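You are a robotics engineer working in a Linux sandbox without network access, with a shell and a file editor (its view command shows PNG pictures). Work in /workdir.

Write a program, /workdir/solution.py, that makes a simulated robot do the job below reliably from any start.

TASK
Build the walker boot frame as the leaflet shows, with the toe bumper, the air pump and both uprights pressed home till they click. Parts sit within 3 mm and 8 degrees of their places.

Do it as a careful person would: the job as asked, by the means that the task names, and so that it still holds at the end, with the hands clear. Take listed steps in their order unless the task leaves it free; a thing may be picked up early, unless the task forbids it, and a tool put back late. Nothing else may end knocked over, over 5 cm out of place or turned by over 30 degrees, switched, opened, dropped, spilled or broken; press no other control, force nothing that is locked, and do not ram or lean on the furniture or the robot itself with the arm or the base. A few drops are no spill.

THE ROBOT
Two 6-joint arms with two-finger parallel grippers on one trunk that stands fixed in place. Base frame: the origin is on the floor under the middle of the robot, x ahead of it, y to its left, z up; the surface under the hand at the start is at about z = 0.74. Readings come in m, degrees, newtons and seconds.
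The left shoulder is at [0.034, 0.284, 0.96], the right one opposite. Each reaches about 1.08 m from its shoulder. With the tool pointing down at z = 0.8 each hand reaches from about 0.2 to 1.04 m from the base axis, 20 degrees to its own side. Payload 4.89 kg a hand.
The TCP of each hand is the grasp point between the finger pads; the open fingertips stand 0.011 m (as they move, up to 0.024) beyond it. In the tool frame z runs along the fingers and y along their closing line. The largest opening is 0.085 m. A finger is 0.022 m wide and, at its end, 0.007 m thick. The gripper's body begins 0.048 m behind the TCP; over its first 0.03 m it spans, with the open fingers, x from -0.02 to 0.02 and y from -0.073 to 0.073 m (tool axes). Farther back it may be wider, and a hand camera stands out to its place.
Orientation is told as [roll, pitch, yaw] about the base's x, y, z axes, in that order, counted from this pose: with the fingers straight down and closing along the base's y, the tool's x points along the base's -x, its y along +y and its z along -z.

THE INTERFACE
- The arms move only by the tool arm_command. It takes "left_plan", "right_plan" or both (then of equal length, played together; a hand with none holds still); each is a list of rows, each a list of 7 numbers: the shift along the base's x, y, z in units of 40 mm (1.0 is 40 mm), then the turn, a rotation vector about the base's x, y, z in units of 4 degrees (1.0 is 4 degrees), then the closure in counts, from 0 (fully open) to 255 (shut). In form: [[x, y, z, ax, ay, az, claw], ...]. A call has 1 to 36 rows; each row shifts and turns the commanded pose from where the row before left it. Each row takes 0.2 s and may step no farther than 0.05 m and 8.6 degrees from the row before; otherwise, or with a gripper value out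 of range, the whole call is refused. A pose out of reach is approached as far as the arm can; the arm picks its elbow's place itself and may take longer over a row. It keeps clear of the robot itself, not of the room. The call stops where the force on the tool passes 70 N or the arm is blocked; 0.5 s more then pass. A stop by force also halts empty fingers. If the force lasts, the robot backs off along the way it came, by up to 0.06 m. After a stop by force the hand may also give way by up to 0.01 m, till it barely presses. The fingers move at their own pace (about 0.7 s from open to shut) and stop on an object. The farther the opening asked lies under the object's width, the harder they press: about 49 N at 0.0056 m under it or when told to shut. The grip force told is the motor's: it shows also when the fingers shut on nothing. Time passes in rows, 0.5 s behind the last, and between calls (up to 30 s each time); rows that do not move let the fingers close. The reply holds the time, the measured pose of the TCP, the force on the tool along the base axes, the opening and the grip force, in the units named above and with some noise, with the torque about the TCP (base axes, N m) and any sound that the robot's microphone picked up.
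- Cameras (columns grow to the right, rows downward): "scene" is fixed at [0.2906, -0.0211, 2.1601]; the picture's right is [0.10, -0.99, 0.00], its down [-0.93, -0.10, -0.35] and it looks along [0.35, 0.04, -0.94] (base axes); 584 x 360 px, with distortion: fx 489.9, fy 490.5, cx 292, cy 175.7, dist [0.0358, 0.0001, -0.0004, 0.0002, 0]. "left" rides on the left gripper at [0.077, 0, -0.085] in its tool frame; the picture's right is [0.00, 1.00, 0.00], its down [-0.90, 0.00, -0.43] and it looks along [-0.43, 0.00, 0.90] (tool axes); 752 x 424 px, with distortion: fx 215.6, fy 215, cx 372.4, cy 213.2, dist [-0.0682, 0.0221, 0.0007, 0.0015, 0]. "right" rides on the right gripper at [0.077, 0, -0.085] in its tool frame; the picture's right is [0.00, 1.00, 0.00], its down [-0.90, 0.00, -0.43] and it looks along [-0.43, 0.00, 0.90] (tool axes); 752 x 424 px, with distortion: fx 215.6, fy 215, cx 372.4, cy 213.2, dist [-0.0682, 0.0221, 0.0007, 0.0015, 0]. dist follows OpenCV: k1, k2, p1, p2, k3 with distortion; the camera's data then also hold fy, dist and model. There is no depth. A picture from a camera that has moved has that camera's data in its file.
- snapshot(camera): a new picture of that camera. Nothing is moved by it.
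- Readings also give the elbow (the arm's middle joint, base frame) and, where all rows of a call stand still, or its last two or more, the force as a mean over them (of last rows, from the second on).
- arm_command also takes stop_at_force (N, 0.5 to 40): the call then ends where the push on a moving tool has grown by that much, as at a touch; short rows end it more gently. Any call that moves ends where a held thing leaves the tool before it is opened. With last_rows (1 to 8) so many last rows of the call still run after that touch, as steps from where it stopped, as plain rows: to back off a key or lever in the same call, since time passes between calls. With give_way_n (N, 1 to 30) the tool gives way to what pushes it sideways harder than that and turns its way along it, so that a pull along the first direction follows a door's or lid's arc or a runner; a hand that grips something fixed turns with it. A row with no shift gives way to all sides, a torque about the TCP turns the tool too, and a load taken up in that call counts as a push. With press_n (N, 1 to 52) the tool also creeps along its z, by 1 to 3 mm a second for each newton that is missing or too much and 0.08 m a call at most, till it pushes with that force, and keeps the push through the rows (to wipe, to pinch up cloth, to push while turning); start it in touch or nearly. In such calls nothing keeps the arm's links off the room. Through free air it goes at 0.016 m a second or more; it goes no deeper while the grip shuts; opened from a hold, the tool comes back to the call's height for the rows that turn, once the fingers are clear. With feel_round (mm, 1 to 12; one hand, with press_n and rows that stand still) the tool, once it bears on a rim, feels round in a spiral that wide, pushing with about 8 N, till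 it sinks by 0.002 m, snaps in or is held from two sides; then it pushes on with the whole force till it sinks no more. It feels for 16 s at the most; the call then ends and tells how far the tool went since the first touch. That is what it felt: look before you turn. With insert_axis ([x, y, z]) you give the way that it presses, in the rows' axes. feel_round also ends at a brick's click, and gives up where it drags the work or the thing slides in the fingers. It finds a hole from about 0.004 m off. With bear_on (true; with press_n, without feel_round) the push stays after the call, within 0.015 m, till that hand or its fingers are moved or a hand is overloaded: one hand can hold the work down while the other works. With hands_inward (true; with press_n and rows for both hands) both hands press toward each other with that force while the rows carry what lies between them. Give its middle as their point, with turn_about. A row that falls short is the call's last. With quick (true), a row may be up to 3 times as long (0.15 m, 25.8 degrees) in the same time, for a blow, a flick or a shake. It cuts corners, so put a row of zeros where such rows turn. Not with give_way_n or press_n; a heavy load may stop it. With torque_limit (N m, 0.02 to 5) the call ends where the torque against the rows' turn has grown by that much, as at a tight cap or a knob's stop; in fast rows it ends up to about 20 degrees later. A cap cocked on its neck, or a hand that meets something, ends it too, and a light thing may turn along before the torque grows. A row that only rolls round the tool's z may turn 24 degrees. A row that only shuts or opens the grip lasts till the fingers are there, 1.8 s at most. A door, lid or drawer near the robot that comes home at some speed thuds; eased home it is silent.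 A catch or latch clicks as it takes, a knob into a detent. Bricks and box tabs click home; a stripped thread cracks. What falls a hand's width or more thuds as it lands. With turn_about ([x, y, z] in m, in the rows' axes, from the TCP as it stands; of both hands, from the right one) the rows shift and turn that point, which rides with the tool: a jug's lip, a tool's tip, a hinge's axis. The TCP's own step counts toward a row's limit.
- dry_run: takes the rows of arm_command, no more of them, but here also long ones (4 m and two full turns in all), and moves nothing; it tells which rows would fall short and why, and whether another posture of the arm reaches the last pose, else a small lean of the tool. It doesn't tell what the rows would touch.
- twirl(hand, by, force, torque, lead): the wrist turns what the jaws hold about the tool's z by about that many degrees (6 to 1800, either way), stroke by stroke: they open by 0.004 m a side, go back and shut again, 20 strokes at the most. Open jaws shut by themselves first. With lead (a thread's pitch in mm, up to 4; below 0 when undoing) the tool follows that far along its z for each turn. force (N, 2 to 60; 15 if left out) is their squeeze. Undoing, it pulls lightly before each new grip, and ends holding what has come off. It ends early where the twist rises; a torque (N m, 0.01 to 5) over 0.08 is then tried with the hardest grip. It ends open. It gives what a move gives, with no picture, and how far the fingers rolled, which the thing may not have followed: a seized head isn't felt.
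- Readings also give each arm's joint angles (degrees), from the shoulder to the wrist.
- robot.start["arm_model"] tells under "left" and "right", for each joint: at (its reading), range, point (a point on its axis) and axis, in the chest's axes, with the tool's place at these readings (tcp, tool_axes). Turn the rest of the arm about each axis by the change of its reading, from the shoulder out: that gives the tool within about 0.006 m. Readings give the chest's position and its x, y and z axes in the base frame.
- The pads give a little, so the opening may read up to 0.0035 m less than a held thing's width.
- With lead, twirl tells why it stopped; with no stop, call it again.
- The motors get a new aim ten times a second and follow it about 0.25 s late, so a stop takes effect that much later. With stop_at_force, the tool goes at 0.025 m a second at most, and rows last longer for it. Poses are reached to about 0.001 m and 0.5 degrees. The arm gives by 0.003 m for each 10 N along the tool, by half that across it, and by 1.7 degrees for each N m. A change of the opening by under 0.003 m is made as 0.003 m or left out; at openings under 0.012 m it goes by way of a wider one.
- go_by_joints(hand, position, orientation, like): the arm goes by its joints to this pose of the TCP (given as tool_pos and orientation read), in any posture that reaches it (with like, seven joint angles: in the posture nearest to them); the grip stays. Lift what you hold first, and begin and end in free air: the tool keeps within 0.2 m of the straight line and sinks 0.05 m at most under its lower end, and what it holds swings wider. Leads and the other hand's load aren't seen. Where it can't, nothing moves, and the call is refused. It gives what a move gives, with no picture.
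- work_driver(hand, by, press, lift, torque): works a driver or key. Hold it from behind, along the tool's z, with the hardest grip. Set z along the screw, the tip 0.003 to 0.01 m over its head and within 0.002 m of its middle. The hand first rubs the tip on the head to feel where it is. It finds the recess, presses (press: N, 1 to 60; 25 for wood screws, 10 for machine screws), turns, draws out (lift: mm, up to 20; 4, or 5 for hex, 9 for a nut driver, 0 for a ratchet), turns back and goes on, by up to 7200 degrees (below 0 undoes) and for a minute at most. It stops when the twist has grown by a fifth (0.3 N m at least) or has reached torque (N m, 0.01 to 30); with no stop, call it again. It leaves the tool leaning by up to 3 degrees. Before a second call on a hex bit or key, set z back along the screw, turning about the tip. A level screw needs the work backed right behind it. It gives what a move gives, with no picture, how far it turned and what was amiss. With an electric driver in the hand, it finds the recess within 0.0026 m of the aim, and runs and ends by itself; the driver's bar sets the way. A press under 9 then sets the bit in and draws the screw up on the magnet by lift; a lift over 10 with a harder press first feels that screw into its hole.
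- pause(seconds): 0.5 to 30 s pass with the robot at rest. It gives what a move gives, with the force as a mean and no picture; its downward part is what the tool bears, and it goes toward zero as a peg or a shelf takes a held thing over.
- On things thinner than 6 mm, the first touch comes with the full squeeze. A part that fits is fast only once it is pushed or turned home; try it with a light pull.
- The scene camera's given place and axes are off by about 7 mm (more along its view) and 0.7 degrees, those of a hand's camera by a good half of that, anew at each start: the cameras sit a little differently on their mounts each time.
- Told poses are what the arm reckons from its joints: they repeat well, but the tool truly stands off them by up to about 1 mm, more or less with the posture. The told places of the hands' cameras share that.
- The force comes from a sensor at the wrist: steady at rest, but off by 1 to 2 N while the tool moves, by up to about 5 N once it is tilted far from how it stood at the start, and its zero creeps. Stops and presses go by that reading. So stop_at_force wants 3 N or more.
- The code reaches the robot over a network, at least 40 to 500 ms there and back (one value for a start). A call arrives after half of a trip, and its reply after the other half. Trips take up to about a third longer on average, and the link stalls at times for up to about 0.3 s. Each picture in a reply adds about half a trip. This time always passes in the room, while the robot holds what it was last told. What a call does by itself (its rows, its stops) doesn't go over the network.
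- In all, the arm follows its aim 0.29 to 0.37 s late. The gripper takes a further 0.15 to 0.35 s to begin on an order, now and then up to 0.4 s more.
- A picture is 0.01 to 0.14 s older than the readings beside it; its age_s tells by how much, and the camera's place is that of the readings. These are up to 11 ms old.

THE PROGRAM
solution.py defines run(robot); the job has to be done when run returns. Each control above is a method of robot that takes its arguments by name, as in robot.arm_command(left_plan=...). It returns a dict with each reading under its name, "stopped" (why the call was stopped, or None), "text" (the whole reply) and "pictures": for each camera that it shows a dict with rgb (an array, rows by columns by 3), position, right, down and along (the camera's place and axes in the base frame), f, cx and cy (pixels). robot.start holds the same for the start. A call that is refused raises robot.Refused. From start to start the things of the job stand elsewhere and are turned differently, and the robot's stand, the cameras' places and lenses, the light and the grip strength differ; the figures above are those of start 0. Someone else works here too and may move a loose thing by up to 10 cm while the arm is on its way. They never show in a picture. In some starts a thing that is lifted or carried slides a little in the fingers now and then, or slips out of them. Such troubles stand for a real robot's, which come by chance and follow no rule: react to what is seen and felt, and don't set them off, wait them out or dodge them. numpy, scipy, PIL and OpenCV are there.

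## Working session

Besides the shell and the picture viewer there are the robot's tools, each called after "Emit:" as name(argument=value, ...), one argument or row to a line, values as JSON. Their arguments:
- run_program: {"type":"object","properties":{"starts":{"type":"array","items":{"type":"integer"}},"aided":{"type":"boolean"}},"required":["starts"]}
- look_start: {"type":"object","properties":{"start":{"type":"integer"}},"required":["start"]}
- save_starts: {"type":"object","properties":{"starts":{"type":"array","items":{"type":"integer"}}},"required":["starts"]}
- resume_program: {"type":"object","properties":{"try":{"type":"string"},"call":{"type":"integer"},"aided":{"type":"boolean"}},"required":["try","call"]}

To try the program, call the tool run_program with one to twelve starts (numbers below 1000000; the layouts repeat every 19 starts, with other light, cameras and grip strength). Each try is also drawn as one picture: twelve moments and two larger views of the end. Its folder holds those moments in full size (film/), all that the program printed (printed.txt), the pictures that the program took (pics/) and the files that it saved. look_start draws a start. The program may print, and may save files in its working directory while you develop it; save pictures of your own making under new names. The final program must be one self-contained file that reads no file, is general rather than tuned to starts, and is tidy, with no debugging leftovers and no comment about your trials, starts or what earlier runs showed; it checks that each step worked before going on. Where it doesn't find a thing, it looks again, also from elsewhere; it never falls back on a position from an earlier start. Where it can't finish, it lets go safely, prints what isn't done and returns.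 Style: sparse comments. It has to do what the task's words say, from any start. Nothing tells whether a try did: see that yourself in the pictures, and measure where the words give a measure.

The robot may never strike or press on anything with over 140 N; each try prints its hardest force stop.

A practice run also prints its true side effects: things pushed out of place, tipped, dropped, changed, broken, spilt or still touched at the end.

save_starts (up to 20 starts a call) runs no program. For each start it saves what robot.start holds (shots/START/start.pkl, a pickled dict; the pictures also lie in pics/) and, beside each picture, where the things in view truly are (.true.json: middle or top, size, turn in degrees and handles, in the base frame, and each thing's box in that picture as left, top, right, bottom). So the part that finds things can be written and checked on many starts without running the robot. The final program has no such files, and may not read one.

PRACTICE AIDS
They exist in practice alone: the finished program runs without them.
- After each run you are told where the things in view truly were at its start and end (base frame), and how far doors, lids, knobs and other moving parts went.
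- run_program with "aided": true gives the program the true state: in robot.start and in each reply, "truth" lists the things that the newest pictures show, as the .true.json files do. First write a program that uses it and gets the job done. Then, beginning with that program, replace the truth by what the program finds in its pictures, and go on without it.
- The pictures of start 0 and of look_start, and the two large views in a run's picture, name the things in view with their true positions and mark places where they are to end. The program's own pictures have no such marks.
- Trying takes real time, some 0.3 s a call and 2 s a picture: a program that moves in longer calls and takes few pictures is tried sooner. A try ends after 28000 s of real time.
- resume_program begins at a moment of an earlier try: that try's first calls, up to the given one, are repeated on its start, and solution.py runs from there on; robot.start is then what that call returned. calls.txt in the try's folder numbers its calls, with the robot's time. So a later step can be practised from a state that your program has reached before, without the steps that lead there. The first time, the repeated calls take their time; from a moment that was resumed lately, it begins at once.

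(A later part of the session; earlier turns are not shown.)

```bash
cd /workdir; cat src/d_arm.py src/e_parts.py
```

```text
# ---------------------------------------------------------------- the arms

FULL_OPEN = 85.1
JOINTS = [0, 1, 3, 4, 5, 6]


def counts(opening):
    return int(np.clip(round(255 * (1 - opening / FULL_OPEN)), 0, 255))


def fingertip(opening):
    """How far the fingertips stand beyond the TCP."""
    return np.sqrt(57.5 ** 2 - (opening / 2 - 5.7) ** 2) - 33.0


def finger_boxes(opening):
    tip, inside = fingertip(opening), opening / 2
    boxes = [box((-20, 20), (-30, 30), (-92, -48)), box((-38, 38), (-38, 38), (-165, -92))]
    for s in (-1, 1):
        boxes += [box((-11, 11), (s * inside, s * (inside + 7)), (tip - 7, tip)),
                  box((-13.5, 13.5), (s * inside, s * (inside + 13.5)), (tip - 41, tip - 7)),
                  box((-20, 20), (s * inside, s * (inside + 31)), (tip - 57, tip - 41)),
                  box((-20, 20), (0, s * max(inside + 31, 62)), (-95, tip - 57))]
    return np.array(boxes)


CAMERA_BOXES = np.array([MOUNT @ box((-30, 30), (-8, 42), (-35, 2)), box((-55, -35), (-25, 25), (-127, -80))])


@functools.lru_cache(maxsize=256)
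def gripper_boxes(opening):
    return np.concatenate([finger_boxes(opening), CAMERA_BOXES])


class Arm:
    """One arm with its gripper and camera. Poses are kept in the frame that its camera reports."""

    def __init__(self, rig, name):
        self.rig, self.name = rig, name
        start = rig.reply
        model = start["arm_model"][name]
        chest = frame(np.transpose(start["chest axes"]), np.multiply(start["chest position"], 1000))
        self.rest = np.array(model["at"])[JOINTS]
        self.limits = np.array(model["range"])[JOINTS] + [4, -4]
        self.limits[2, 0] = 14
        self.pivots = carry(chest, np.array(model["point"])[JOINTS] * 1000)
        self.axes = unit(np.array(model["axis"])[JOINTS] @ chest[:3, :3].T)
        axes = Rotation.from_matrix(np.transpose(model["tool_axes"])).as_matrix()
        self.rest_tool = chest @ frame(axes, np.multiply(model["tcp"], 1000))
        self.lens = Lens()
        self.bias, self.scatter, self.zero = np.zeros(6), np.zeros(6), np.zeros(3)
        self.claw = 0
        self.held = None
        self.see(start["pictures"][name])

    def reading(self, key):
        return np.array(self.rig.reply[f"{self.name}_{key}"])

    @property
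    def told(self):
        axes = Rotation.from_euler("xyz", self.reading("orientation"), degrees=True).as_matrix()
        return frame(axes * [-1, 1, -1], self.reading("tool_pos") * 1000)

    @property
    def tool(self):
        return stepped(self.told, self.bias)

    @property
    def joints(self):
        return self.reading("joint angles")[JOINTS]

    @property
    def opening(self):
        return float(self.reading("grip_width")) * 1000

    def see(self, picture):
        view = View(picture, self.lens, finger_boxes(self.opening))
        self.bias = stride(self.told, view.tool)
        return view

    def look(self):
        return self.see(self.rig.robot.snapshot(camera=self.name)["pictures"][self.name])

    def forward(self, joints):
        """The tool's pose, and each joint's pivot and axis."""
        spins = Rotation.from_rotvec(self.axes * (joints - self.rest)[:, None], degrees=True).as_matrix()
        pose, pivots, axes = np.eye(4), [], []
        for spin, pivot, axis in zip(spins, self.pivots, self.axes):
            pivots.append(carry(pose, pivot))
            axes.append(pose[:3, :3] @ axis)
            pose = pose @ frame(spin, pivot - spin @ pivot)
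        return pose @ self.rest_tool, np.array(pivots), np.array(axes)

    def solve(self, goal):
        """The joint angles for a pose of the tool, or None where it is out of reach."""
        joints = self.rest.copy()
        across = self.rest_tool[:3, :3].T @ goal[:3, 0]
        joints[5] += heading(across) * np.sign(self.axes[5] @ self.rest_tool[:3, 2])
        for _ in range(25):
            tool, pivots, axes = self.forward(joints)
            miss = stride(tool, goal) * [1, 1, 1, 5, 5, 5]
            if norm(miss) < 0.2:
                joints[5] = (joints[5] + 180) % 360 - 180
                return joints if abs(joints[5]) < self.limits[5, 1] else None
            slopes = np.r_[np.radians(np.cross(axes, tool[:3, 3] - pivots)).T, 5 * axes.T]
            change = np.linalg.solve(slopes.T @ slopes + 0.01 * np.eye(6), slopes.T @ miss)
            joints += change / max(1, abs(change).max() / 25)
            joints[:5] = np.clip(joints[:5], *self.limits[:5].T)
        return None

    def body(self, joints, opening=None, loaded=True):
        """Boxes round the forearm, the wrist, the gripper and what it holds."""
        tool, pivots, _ = self.forward(joints)
        links = [bar(pivots[2], pivots[3], 48, 45), bar(pivots[3], pivots[4], 42, 55),
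                 bar(pivots[4], pivots[5], 42, 55), bar(pivots[5], carry(tool, -160 * Z), 40, 10)]
        boxes = [links, tool @ gripper_boxes(self.opening if opening is None else opening)]
        if self.held and loaded:
            boxes.append(tool @ self.held.grip @ self.held.shape.boxes)
        return np.concatenate(boxes)

    def send(self, strides, **options):
        """Plays rows given in mm and degrees. Returns why they were stopped, or None."""
        rows = [[*(row / [40, 40, 40, 4, 4, 4]).tolist(), self.claw] for row in np.array(strides, float)]
        self.scatter = np.zeros(6)
        for first in range(0, len(rows), 36):
            plan = {f"{self.name}_plan": rows[first:first + 36]}
            try:
                self.rig.reply = self.rig.robot.arm_command(**plan, **options)
            except self.rig.robot.Refused as refusal:
                raise Trouble(f"a move was refused: {refusal}") from refusal
            sounds = str(self.rig.reply.get("heard"))
            self.rig.clicks += -1 if "pop" in sounds else "snap" in sounds
            if self.rig.reply["stopped"]:
                return self.rig.reply["stopped"]
        return None

    def step(self, by, pace=40.0, **options):
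        by = np.r_[by, np.zeros(6 - len(by))]
        count = int(np.ceil(max(norm(by[:3]) / pace, norm(by[3:]) / 8, 1)))
        return self.send([by / count] * count, **options)

    def move(self, goal, pace=40.0, **options):
        """A straight move. Most of a small miss is chance, so the next move makes up for only a part of it."""
        stopped = self.step(stride(self.tool, goal) + self.scatter, pace, **options)
        if not stopped and apart(self.tool, goal)[0] < 1.5:
            self.scatter = 0.55 * stride(goal, self.tool)
        return stopped

    def tare(self):
        self.zero = self.reading("force")

    @property
    def force(self):
        return self.reading("force") - self.zero

    def lean_on(self, push):
        """One step of the springy arm toward pressing straight down with this force."""
        axes = self.tool[:3, :3]
        by = axes @ np.diag([0.22, 0.22, 0.45]) @ axes.T @ (self.force - push * Z)
        self.step(by * min(1, 6 / norm(by)))

    def bear(self, push):
        for _ in range(14):
            if norm(self.force - push * Z) < 3.5 + 0.1 * push:
                break
            self.lean_on(push)

    def jaws(self, opening):
        self.claw = counts(opening)
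        self.send(np.zeros((3, 6)))

    def raised(self, pose, height):
        """Joint angles above a pose, drawn in toward the shoulder as far as the reach needs it."""
        inward = unit((self.pivots[0] - pose[:3, 3]) * [1, 1, 0])
        for back in range(0, int(height) + 1, 15):
            joints = self.solve(shift(*(back * inward + height * Z)) @ pose)
            if joints is not None:
                return joints
        return None

    def course(self, stations):
        """Joint angles in small steps from station to station."""
        course = [stations[0]]
        for a, b in zip(stations, stations[1:]):
            poses = [self.forward(joints)[0] for joints in np.linspace(a, b, 7)]
            longest = max(max(np.divide(apart(p, q), (40, 7.5))) for p, q in zip(poses, poses[1:]))
            course += list(np.linspace(a, b, int(np.ceil(6.01 * longest)) + 1)[1:])
        return course

    def route(self, goal, obstacles):
        """The lowest course to the goal that keeps clear of the obstacles, or None."""
        start, end = self.joints, self.solve(goal)
        if end is None:
            return None
        ends = [(self.forward(joints)[0][:3, 3], gap(self.body(joints), obstacles)) for joints in (start, end)]

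        def clear(joints, margin):
            place = self.forward(joints)[0][:3, 3]
            wanted = min(margin, *(room - 1 + 0.2 * max(0, norm(place - near) - 60) for near, room in ends))
            return gap(self.body(joints), obstacles, 20) >= wanted

        low, high = sorted((self.tool[2, 3], goal[2, 3]))
        for margin, level in itertools.product((18, 9, 4), [low, *(high + np.array([0, 30, 60, 110, 170, 240]))]):
            up, down = ([self.raised(pose, height) for height in np.arange(level - pose[2, 3], 5, -60)]
                        for pose in (self.tool, goal))
            if all(joints is not None for joints in up + down):
                course = self.course([start, *up[::-1], *down, end])
                halves = [(a + b) / 2 for a, b in zip(course, course[1:])]
                if all(clear(joints, margin) for joints in course[1:-1] + halves):
                    return course
        return None

    def travel(self, goal, obstacles):
        course = self.route(goal, obstacles)
        if course is None:
            raise Trouble(f"the {self.name} arm finds no free way")
        poses = [self.forward(joints)[0] for joints in course]
        first, last = stride(poses[0], self.tool), stride(poses[-1], goal)
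        poses = [stepped(pose, miss) for pose, miss in zip(poses, np.linspace(first, last, len(poses)))]
        stopped = self.send([stride(a, b) for a, b in zip(poses, poses[1:])])
        if not stopped and apart(self.tool, goal)[0] > 3:
            stopped = self.move(goal)
        if stopped:
            raise Trouble(f"the {self.name} arm was stopped: {stopped}")


# ---------------------------------------------------------------- how each part is handled

class Hold:
    """A way to grip a part: the tool's pose in the part's frame, from that of the fingertips, and the openings."""

    def __init__(self, tips, width, spare=6.0, squeeze=8.0, rank=0):
        self.tool, self.rank = tips @ shift(z=-fingertip(width)), rank
        self.width, self.open, self.shut = width, min(width + 2 * spare, FULL_OPEN), width - squeeze


def tips_over(x, y, z, side, lean):
    """The pose of the fingertips that has their lower corner at the height z."""
    return hand_pose((x, y, z + 11 * abs(np.sin(np.radians(lean)))), side, lean)


def pinches(shape, lines, squeeze=8.0, clear=2.3):
    """Grips from all round each line (point, direction, width) that stay clear of what the part may lie on."""
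    holds = []
    for (rank, spare, short), (at, axis, width) in itertools.product(((0, 6, 0), (1, 3.5, 0), (2, 3.5, 5)), lines):
        for angle, across in itertools.product(range(0, 360, 15), (axis, -axis)):
            along = carry(turn(axis, angle), np.roll(axis, 1))
            room = shape.size / 2 + np.sign(along) * (shape.middle - at) - clear - 11 * np.sqrt(abs(1 - along ** 2))
            depth = min(14, *(room / np.maximum(abs(along), 0.6))[abs(along) > 0.6]) - short
            tips = frame(np.c_[np.cross(across, along), across, along], at + depth * along)
            hold = Hold(tips, width, spare, squeeze, rank)
            if short < shape.size.min() / 3 and gap(hold.tool @ gripper_boxes(hold.open + 6), shape.boxes) > 0:
                holds.append(hold)
    return holds


class Part:
    """A thing on the table. It has a pose where it lies, a grip while it is held, and a seat on the shell.

    holds      grips from which it can be fitted, the best first
    spares     further grips, good for moving it elsewhere or turning it over
    alike      turns that leave it looking the same
    sides      turns that bring it onto another side on which it can rest
    entry      the height over its seat at which it meets the shell
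    play       how far it may be off, along and across the shell, and still go in
    shoulder   the height over its seat of a step that it has to pass
    clicks     whether it is pressed home
    steady_at  where on the shell the other hand holds that down meanwhile, and from which side
    soft       the width under which it squashes in a grip"""

    def __init__(self, name, shape, seat=None, level=0.0, holds=(), spares=(), alike=(), sides=(), entry=0.0,
                 play=(0.5, 0.5), shoulder=None, clicks=False, steady_at=None, soft=0.0):
        self.name, self.shape, self.seat, self.holds, self.spares = name, shape, seat, holds, spares
        self.alike, self.sides = [np.eye(4), *alike], [np.eye(4), *sides]
        self.entry, self.play, self.shoulder = entry, play, shoulder
        self.clicks, self.steady_at, self.soft = clicks, steady_at, soft
        self.rest = shift(z=TABLE + level)
        self.pose = self.home = self.last_seen = self.grip = self.hold = None
        self.slant = np.eye(4)
        self.placed = False

    @property
    def seated_tool(self):
        """The pose in the shell's frame at which the tool has brought the held part to its seat."""
        return self.seat @ self.slant @ inv(self.grip)

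    @property
    def middle(self):
        return carry(self.pose, self.shape.middle)

    def around(self, distance):
        return self.middle[:2] + [[-distance], [distance]]

    def settled(self):
        """Its pose, freed of any rise or tilt against the way it rests."""
        spin = self.pose[:3, :3] @ self.rest[:3, :3].T
        lying = turn(Z, heading([spin[0, 0] + spin[1, 1], spin[1, 0] - spin[0, 1]])) @ self.rest
        return shift(*(self.middle - carry(lying, self.shape.middle))[:2]) @ lying


def foam(name, shape, bottom, xs, width, level=0.0):
    """Foam is held lightly, as its holes narrow in a grip."""
    holds = [Hold(tips_over(xs[0], 0, 2.2, 180, lean), width, 5, 5.5) for lean in (0, 7, 14)]
    spares = pinches(shape, [(np.array([x, 0, 4.5]), Y, width) for x in xs], 7)
    return Part(name, shape, shift(PEG_X, 0, bottom), level, holds, spares, entry=PEG_TOP - bottom, play=(0.8, 0.8),
                soft=58.3)


def insole():
    return foam("insole", insole_shape(), INSIDE, [94], 58.5, level=18)


def wedges():
    kinds = [("green", 119.1, [88, 50]), ("yellow", 92.2, [50, 30]), ("red", 66.1, [26])]
    return [foam(f"{colour} wedge", wedge_shape(colour, end), INSIDE + 8 + 9 * k, xs, 58)
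            for k, (colour, end, xs) in enumerate(kinds)]


def pump():
    shape = pump_shape()
    holds = [Hold(hand_pose((0, 0, 21), side, lean) @ shift(z=12), 36, 9)
             for lean in (15, 25, 35, 45) for side in (180, 210)]
    return Part("pump", shape, shift(NIPPLE_X, 0, BOSS_TOP), holds=holds, spares=pinches(shape, [(21 * Z, Y, 36)], 8, 4),
                alike=[turn(Z, angle) for angle in range(15, 360, 15)], sides=[turn(X, 81)],
                entry=NIPPLE_TOP - BOSS_TOP, play=(0.6, 0.6), clicks=True, steady_at=(42, 0, INSIDE + 8, 0), soft=37.3)


def bumper():
    shape = bumper_shape()
    holds = [Hold(tips_over(0, 0, 12, -90, lean), 30.4) for lean in (10, 20, 30, 40)]
    return Part("bumper", shape, shift(TONGUE_X + 3.5, 0, INSIDE), holds=holds,
                spares=pinches(shape, [(shape.middle, X, 30.4), (shape.middle, Z, 36)]), entry=TONGUE_TOP - INSIDE,
                clicks=True, steady_at=(SOCKET_X, -SOCKET_Y, SOCKET_TOP, 180))


def on_uprights(name, shape, seat, **details):
    return [Part(f"{side} {name}", shape, shift(SOCKET_X, y, SOCKET_FOOT) @ seat, **details)
            for side, y in (("far", SOCKET_Y), ("near", -SOCKET_Y))]


def uprights():
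    shape = upright_shape()
    holds = [Hold(tips_over(x, 0, -11, 180, lean), 38) for lean in (-45, -37, -29) for x in (115, 130)]
    spares = pinches(shape, [(x * X, Y, width) for x, width in ((108, 38), (132, 38), (68, 44))], clear=1.4)
    return on_uprights("upright", shape, frame(np.c_[Z, -X, -Y]), level=21, holds=holds, spares=spares,
                       alike=[turn(X, 180)], entry=SOCKET_TOP - SOCKET_FOOT, play=(2.5, 0.45), clicks=True)


def sleeves(name, shape, step, shoulder=None, through=True):
    """Guides and tips are taken from the heel's side, so that the upright passes between the fingers."""
    holds = [Hold(tips_over(x, 0, 2.5, 180, lean), 16) for lean in (40, 46, 34) for x in (-2, -9)]
    widths = shape.size + [0.6, 0.4, 0]
    spares = pinches(shape, [(shape.middle, np.eye(3)[k], widths[k]) for k in (1, 0, 2)], clear=3)
    alike = [shape.turned(axis, 180) for axis in (Z, X, Y)[:3 if through else 1]]
    return on_uprights(name, shape, shift(z=step), holds=holds, spares=spares, alike=alike, sides=[turn(X, 90)],
                       entry=215 - step, play=(2.5, 0.45), shoulder=shoulder)
```

```bash
cd /workdir; cat src/f_scene.py src/g_handling.py
```

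```text
# ---------------------------------------------------------------- keeping track of the things

ROOM = [box((600, 1300), (-700, 700), (600, TABLE)), box((1115, 1300), (380, 700), (600, 870)),
        box((1240, 1300), (-700, 700), (600, 1300))]
UNSEEN = [box((600, 1300), (-700, 700), (600, 840)), box((1060, 1300), (-700, 700), (600, 1000))]
SURVEY = {"left": [(790, 410), (960, 300), (900, 70), (730, 150)], "right": [(770, -310), (940, -260), (760, -80)]}
FARTHER = [(1040, 140), (1020, -60), (680, 480), (680, -440), (1030, 480), (1000, -440)]
PARK = {"left": hand_pose((560, 480, 1000), 180), "right": hand_pose((560, -480, 1000), 180)}
OVERHEAD = [(180, lean) for lean in (0, 10, 20, 30, 40)]
AROUND = [[(180, 20), (180, 35), (180, 5)], [(100, 15), (125, 25), (100, 35), (140, 40)],
          [(-100, 15), (-125, 25), (-100, 35), (-140, 40)], [(0, 10), (180, -28), (180, -14), (180, 0)]]
ROUGHLY, LOOSELY, CLOSELY = (5, 5, 4, 0.5, 0.5, 5), (4, 4, 0.8, 0.2, 0.2, 4), (1.5, 1.5, 0.6, 0.15, 0.15, 1.5)


class Scene:
    """The robot and what it knows of the table."""

    def __init__(self, robot):
        self.robot, self.reply = robot, robot.start
        self.left, self.right = self.arms = Arm(self, "left"), Arm(self, "right")
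        self.shell = Part("shell", shell_shape())
        self.leaflet = Part("leaflet", leaflet_shape())
        self.board = Part("board", board_shape())
        self.insole, self.pump, self.bumper, self.uprights = insole(), pump(), bumper(), uprights()
        self.foams = [self.insole, *wedges()]
        self.sleeves = (sleeves("wide guide", guide_shape("black", 75, 39.2), 85, shoulder=65)
                        + sleeves("narrow guide", guide_shape("blue", 69, 33.2), 150)
                        + sleeves("tip", tip_shape(), 199, through=False))
        self.steps = [*self.foams, self.pump, self.bumper, *self.uprights, *self.sleeves]
        self.parts = [self.shell, self.leaflet, *self.steps, self.board]
        self.surveyed = False
        self.focus = None
        self.clicks = 0

    def other(self, arm):
        return self.right if arm is self.left else self.left

    def where(self, part):
        return self.shell.pose @ part.seat if part.placed else part.pose

    def fitted(self):
        return [part for part in self.steps if part.placed]

    def loose(self):
        return [part for part in self.steps if part.pose is not None and part.grip is None and not part.placed]

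    def boxes(self, *without):
        """Boxes round the things that are known and not held."""
        return self.boxes_of(part for part in self.parts if part not in without)

    def boxes_of(self, parts):
        known = [part for part in parts if part.placed or part.pose is not None and part.grip is None]
        return np.concatenate([np.empty((0, 4, 4))] + [self.where(part) @ part.shape.boxes for part in known])

    def ground(self, part):
        """Boxes round the flat things on which the part may lie."""
        flats = [flat for flat in (self.board, *self.foams) if flat is not part]
        return np.concatenate([ROOM[:1], self.boxes_of(flats), self.shell.pose @ self.shell.shape.boxes[:1]])

    def upstanding(self, part):
        """Boxes round all else that is about the part."""
        return np.concatenate([ROOM[1:], self.boxes(part, self.board, self.shell, *self.foams),
                               self.shell.pose @ self.shell.shape.boxes[1:]])

    def obstacles(self, arm):
        other = self.other(arm)
        return np.concatenate([ROOM + UNSEEN * (not self.surveyed), self.boxes(), other.body(other.joints)])

    def travel(self, arm, goal):
        arm.travel(goal, self.obstacles(arm))

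    def parked(self, arm):
        return apart(arm.tool, PARK[arm.name])[0] < 5

    def park(self, arm):
        if not self.parked(arm):
            self.travel(arm, PARK[arm.name])

    def look(self, arm):
        """A picture in which the other arm counts as blocking the sight."""
        view, other = arm.look(), self.other(arm)
        view.fingers = np.concatenate([view.fingers, other.body(other.joints)])
        return view

    def look_at(self, arm, target, distances=(300,), stances=OVERHEAD):
        """A view of the target from the first stance that is free, or None."""
        obstacles = self.obstacles(arm)
        for distance, (side, lean) in itertools.product(distances, stances):
            goal = viewpoint(target, distance, side, lean)
            joints = arm.solve(goal)
            if joints is not None and gap(arm.body(joints), obstacles) > 12 and arm.route(goal, obstacles):
                arm.travel(goal, obstacles)
                return self.look(arm)
        return None

    def nearest_arm(self, place):
        """The arm nearest to the place, with its fingers open and the other one out of its way."""
        arm = min(self.arms, key=lambda arm: norm(arm.pivots[0, :2] - place[:2]))
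        self.park(self.other(arm))
        arm.claw = counts(60)
        return arm

    def look_around(self, arm, target):
        views = [self.look_at(arm, target, (190, 250, 320), stances) for stances in AROUND]
        return [view for view in views if view]

    def overviews(self, near):
        """Views from above a place, then from all over the table."""
        near = np.clip(near[:2], *WORKTOP)
        for place in [near, *sorted([*SURVEY["left"], *SURVEY["right"], *FARTHER], key=lambda p: norm(p - near))]:
            place = np.array([*place, TABLE])
            arm = self.nearest_arm(place)
            view = self.look_at(arm, place, (300, 380, 440))
            if view:
                yield arm, view, place

    def find(self, part, views, corners=WORKTOP, spread=LOOSELY):
        """Searches the views for the part, resting as it did, and notes its pose. Says whether it was there."""
        aboard = self.fitted() if part is self.shell else []
        taken = self.boxes(*self.parts) if part is self.board else self.boxes(part, self.board, *aboard)
        best, least = None, 1.05 if part in (self.leaflet, self.board) else 1.2
        for view in views:
            for score, pose in spot(view, part.shape, part.rest, taken, corners)[:3]:
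                if score + 1 > least:
                    fit = adjust(Fit(part.shape, pose, spread, taken), [view])
                    merit = (score + fit.support) * min(1, 0.7 + fit.seen / 100)
                    if merit > least and gap(fit.pose @ part.shape.boxes, taken) > -4:
                        best, least = fit.pose, merit
        if best is not None:
            part.pose = best
        return best is not None

    def locate(self, part, near):
        for _, view, place in self.overviews(near):
            if self.find(part, [view], place[:2] + [[-220], [220]]):
                return view
        raise Trouble(f"the {part.name} was not found")

    def refresh(self, view):
        """Follows the loose parts in the view that have been moved."""
        for part in self.loose():
            blockers = self.boxes(part, self.board)
            if norm(part.middle - view.eye) < 450 and view.open_to(part.middle[None], blockers)[0]:
                fit = adjust(Fit(part.shape, part.pose, CLOSELY, blockers), [view])
                if fit.seen > 25 and fit.support < 0.4:
                    self.find(part, [view], part.around(130))

    def work_out(self, part, views, eye, place):
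        """How a part lies that the eye saw in front of the place, as a fit."""
        shape, blockers = part.shape, self.boxes(self.board)
        half = 110 + 0.8 * shape.size.max()
        shadows = [Shadow(view, shape, self.upstanding(part), place, half, half / 130) for view in views]
        poses = [pose @ flip for pose in outlined(shape, shadows, eye, place)
                 for flip in (np.eye(4), *(shape.turned(axis, 180) for axis in (X, Y, Z)))]
        fit = max((adjust(Fit(shape, pose, (3, 3, 3, 6, 6, 6), blockers), views) for pose in poses),
                  key=lambda fit: fit.seen * (fit.support - 0.4))
        pose = max((fit.pose @ alike for alike in part.alike), key=lambda pose: pose[2, 2])
        if pose[2, 2] > 0.98:
            pose = shift(*carry(pose, shape.middle)) @ turn(Z, heading(pose[:3, 0])) @ shift(*-shape.middle)
            level = adjust(Fit(shape, pose, (2, 2, 2, 0.05, 0.05, 2), blockers), views)
            if level.support > fit.support - 0.05:
                return level
        return fit

    def search(self, part, near):
        """Looks for a part that may have fallen and lie anyhow."""
        part.pose, tried = None, []
        for arm, view, middle in self.overviews(near):
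            self.refresh(view)
            for place in Shadow(view, part.shape, self.upstanding(part), middle, 260, 2).peaks(3):
                if sum(norm(place - other) < 30 for other in tried) > 1:
                    continue
                tried.append(place)
                views = [view, *self.look_around(arm, place + 25 * unit(view.eye - place))]
                fit = self.work_out(part, views, view.eye, place)
                tinge = np.mean([view.tinge(part.shape, fit.pose, fit.blockers) for view in views])
                if len(views) > 1 and fit.seen > 50 and fit.support > 0.5 and tinge > 0 \
                        and gap(fit.pose @ part.shape.boxes, self.boxes(self.board, self.shell, *self.uprights)) > -5:
                    part.pose = part.rest = fit.pose
                    return
        raise Trouble(f"the {part.name} was not found")

    def calibrate(self, arm):
        """Finds the camera's errors by viewing the insole from all round."""
        shape, target = self.insole.shape, self.insole.middle
        guesses = {}
        for side, lean, distance in [(180, 20, 190), (100, 0, 250), (60, -25, 170), (0, -30, 200), (-80, 0, 170),
                                     (-120, 20, 230)]:
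            view = self.look_at(arm, target, [distance], [(side, lean), (side + 20, lean), (side, lean - 15)])
            if view and self.find(self.insole, [view], self.insole.around(30), ROUGHLY):
                guesses[view] = self.insole.pose
        if len(guesses) < 4:
            return False
        fit = Fit(shape, self.insole.settled(), (8, 8, 0.7, 0.2, 0.2, 3), self.boxes(*self.parts))
        adjust(fit, list(guesses), (2, 3, 1.5, 1.5), arm.lens, guesses)
        self.insole.pose = fit.pose
        return fit.support > 0.75

    def take_stock(self):
        views = []
        for arm in self.arms:
            self.park(self.other(arm))
            views += filter(None, [self.look_at(arm, np.array([*place, TABLE])) for place in SURVEY[arm.name]])
        for part in self.parts:
            if not self.find(part, views, spread=ROUGHLY):
                views.append(self.locate(part, WORKTOP.mean(0)))
            part.pose = part.settled()
        self.surveyed = True
        for arm in self.arms[::-1]:
            for _ in range(3):
                self.park(self.other(arm))
                if self.calibrate(arm):
                    break
                arm.lens.errors = np.zeros(10)
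                self.locate(self.insole, self.insole.middle)
            else:
                raise Trouble(f"the {arm.name} camera could not be checked against the insole")
        board = self.board
        for part in self.parts:
            if part not in (self.insole, board):
                self.find(part, views, part.around(25))
            part.pose = part.home = part.settled()
        fit = Fit(board.shape, board.pose, (8, 8, 0.1, 0.02, 0.02, 2), self.boxes(board))
        board.pose = adjust(fit, views, (8, 5, 3, 1.5)).pose
        if board.pose[:3, 0] @ (self.insole.middle - board.middle) < 0:
            board.pose = board.pose @ turn(Z, 180)


# ---------------------------------------------------------------- taking, carrying and putting down

IN_HAND = (1.5, 1, 0.8, 0.4, 1.5, 0.6, 0.02)
HEADINGS = (-90, -110, -70, -135, 90, 70, 110, 45, 180, 0)


class Handler(Scene):

    def fits(self, arm, pose, hold, margin, part, rise=50):
        """Whether the arm can come down to the pose and keep 'margin' from the things beside its fingers."""
        if pose[2, 2] > -0.45 or abs(pose[2, 1]) > 0.6 or norm(pose[:3, 3] - 300 * pose[:3, 2] - arm.pivots[0]) > 1000:
            return False
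        under, beside, up = self.ground(part), self.upstanding(part), approach(pose)

        def clear(boxes):
            return gap(boxes, under, 0) > -1 and gap(boxes, beside, margin + 1) > margin

        if not all(clear(shift(*height * up) @ pose @ gripper_boxes(hold.open)) for height in (0, 20)):
            return False
        joints = arm.solve(pose)
        return joints is not None and arm.solve(shift(*rise * up) @ pose) is not None \
            and clear(arm.body(joints, hold.open, loaded=False))

    def fitting_holds(self, part):
        """The arms and holds with which the part can be brought down to its seat."""
        seat = self.shell.pose @ part.seat
        lift = part.entry if part in self.foams else 0
        return [(arm, hold) for hold in part.holds for arm in self.arms
                if self.fits(arm, shift(z=lift) @ seat @ hold.tool, hold, 1, part, rise=part.entry - lift + 32)]

    def way_to_take(self, part, pose, options, margin):
        for (arm, hold), alike in itertools.product(options, part.alike):
            if self.fits(arm, pose @ alike @ hold.tool, hold, margin, part):
                return arm, hold, pose @ alike
        return None

    def places(self, part):
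        """Free poses in which the part could be put down."""
        shape, board, everything = part.shape, self.board, self.boxes(part)
        sites = [carry(board.pose, (x, 0, 8)) for x in (-10, 15, -35)]
        for x, y in itertools.product((690, 800), (60, -410)):
            sites.append(max(grid([[x, y], [x + 110, y + 420]], 30, TABLE).reshape(-1, 3),
                             key=lambda site: gap(shift(*site)[None], everything, 90) - 0.02 * abs(site[1])))
        poses = []
        for side, site, yaw in itertools.product(part.sides, sites, HEADINGS):
            pose = turn(Z, yaw) @ side @ shift(*-shape.middle)
            poses.append(shift(*site - carry(pose, shape.points)[:, 2].min() * Z) @ pose)
        poses += [twin.home for twin in self.steps if twin.shape is shape]
        others = self.boxes(part, board)
        return [pose for pose in poses if gap(pose @ shape.boxes, others) > 20
                and gap(shift(z=4) @ pose @ shape.boxes, board.pose @ board.shape.boxes) > 0]

    def relay(self, part, options):
        """Moves the part a step toward lying where and how it can be taken for fitting. Says whether it could."""
        places = self.places(part)
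        ways = sorted(itertools.product(part.spares, [part.pose @ alike for alike in part.alike], self.arms),
                      key=lambda way: round((way[1] @ way[0].tool)[2, 2] + 0.25 * way[0].rank, 1))
        for _ in range(3):
            goals = [place for place in places if self.way_to_take(part, place, options, 6)]
            for margin, (hold, pose, arm) in itertools.product((6, 1.5), ways):
                if self.fits(arm, pose @ hold.tool, hold, margin, part):
                    for place in goals:
                        if self.fits(arm, place @ hold.tool, hold, 6, part):
                            self.pick(arm, part, hold, pose)
                            self.put_down(arm, place)
                            return True
            options = [(arm, hold) for arm, hold in itertools.product(self.arms, part.spares) if hold.rank == 0
                       and any(self.fits(arm, place @ hold.tool, hold, 6, part) for place in goals)]
        return False

    def make_room(self, part):
        """Moves away a loose part that lies close by. Says whether it could."""
        return any(gap(other.pose @ other.shape.boxes, part.pose @ part.shape.boxes) < 20
                   and self.relay(other, self.fitting_holds(other)) for other in self.loose() if other is not part)

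    def fetch(self, part):
        """Takes the part with a hold that suits its seat. Returns the arm that holds it."""
        for arm in self.arms:
            if arm.held is part:
                return arm
        options = self.fitting_holds(part)
        if not options:
            raise Trouble(f"the seat of the {part.name} is out of reach")
        for _ in range(5):
            way = self.way_to_take(part, part.pose, options, 6) or self.way_to_take(part, part.pose, options, 2.5)
            if way:
                self.pick(way[0], part, *way[1:])
                return way[0]
            if not self.relay(part, options) and not self.make_room(part):
                break
        raise Trouble(f"there is no way to take the {part.name}")

    def carried(self):
        return [arm.tool @ arm.held.grip @ arm.held.shape.boxes for arm in self.arms if arm.held]

    def refit(self, part, views, spread=CLOSELY, pivot=None, least=0.42):
        blockers = np.concatenate([self.boxes(part, self.board), *self.carried()])
        fit = adjust(Fit(part.shape, part.settled(), spread, blockers, pivot), views)
        if fit.support < least or fit.latest < 0.7 * least:
            raise Trouble(f"the {part.name} is not where it was")
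        part.pose = fit.pose

    def holding(self, arm, view=None):
        """Foam hardly keeps the fingers apart, so it is known by their force and by its colour."""
        part = arm.held
        if part in self.foams:
            return view is None or arm.reading("grasp_force") > 0.6 \
                or view.tinge(part.shape, view.tool @ part.grip, ()) > 0.5
        return arm.opening > part.hold.shut + 1.5

    def check_grip(self, arm, view):
        """Measures how the part sits in the fingers. Says whether the picture showed that."""
        part = arm.held
        if not self.holding(arm, view):
            raise Trouble(f"the {part.name} is not in the fingers")
        squash = min(1.0, arm.opening / part.soft) if part.soft and part.hold.width > 35 else 1.0
        fit = Fit(part.shape, view.tool @ part.grip, IN_HAND, self.boxes(), view.tool @ shift(z=12), squash)
        fit = follow(fit, view)
        if fit.support > 0.25:
            part.grip = inv(view.tool) @ fit.pose
        return fit.support > 0.25

    def pick(self, arm, part, hold, pose):
        self.focus = part
        part.rest, part.pose = part.rest @ inv(part.pose) @ pose, pose
        self.park(self.other(arm))
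        arm.claw = counts(hold.open)
        up = approach(pose @ hold.tool)
        self.travel(arm, shift(*50 * up) @ pose @ hold.tool)
        views = [self.look(arm)]
        self.refit(part, views, LOOSELY)
        arm.move(shift(*12 * up) @ part.settled() @ hold.tool, stop_at_force=5)
        views.append(self.look(arm))
        self.refit(part, views)
        arm.move(part.pose @ hold.tool, stop_at_force=5)
        miss = inv(arm.tool) @ part.pose @ hold.tool
        if norm(miss[:3, 3]) > 4:
            raise Trouble(f"something is in the way of the {part.name}")
        arm.jaws(hold.shut)
        part.grip, part.hold, arm.held = shift(miss[0, 3], 0, miss[2, 3]) @ inv(hold.tool), hold, part
        if arm.opening > hold.width + 3.5:
            self.release(arm, hold.open)
            raise Trouble(f"the {part.name} does not lie as it seemed")
        if part is not self.shell:
            off = part.middle - carry(self.shell.pose @ part.seat, part.shape.middle)
            arm.step(max(25, (part.entry + 20 - off[2]) * (norm(off[:2]) < 15)) * Z)
            self.check_grip(arm, self.look(arm))

    def release(self, arm, opening):
        part = arm.held
        part.pose, part.grip, arm.held = arm.tool @ part.grip, None, None
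        arm.jaws(opening)

    def put_down(self, arm, place):
        part = arm.held
        self.travel(arm, shift(z=25) @ place @ inv(part.grip))
        self.check_grip(arm, self.look(arm))
        arm.move(shift(z=20) @ place @ inv(part.grip), stop_at_force=5)
        arm.move(shift(z=-3) @ place @ inv(part.grip), stop_at_force=3.5)
        self.release(arm, part.hold.open)
        part.rest = place
        arm.step(45 * Z)

    def lay_aside(self, arm):
        part = arm.held
        options = self.fitting_holds(part)
        places = [place for place in self.places(part) if self.fits(arm, place @ inv(part.grip), part.hold, 6, part)]
        if not places:
            raise Trouble(f"there is no place for the {part.name}")
        self.put_down(arm, next((place for place in places if self.way_to_take(part, place, options, 6)), places[0]))
```

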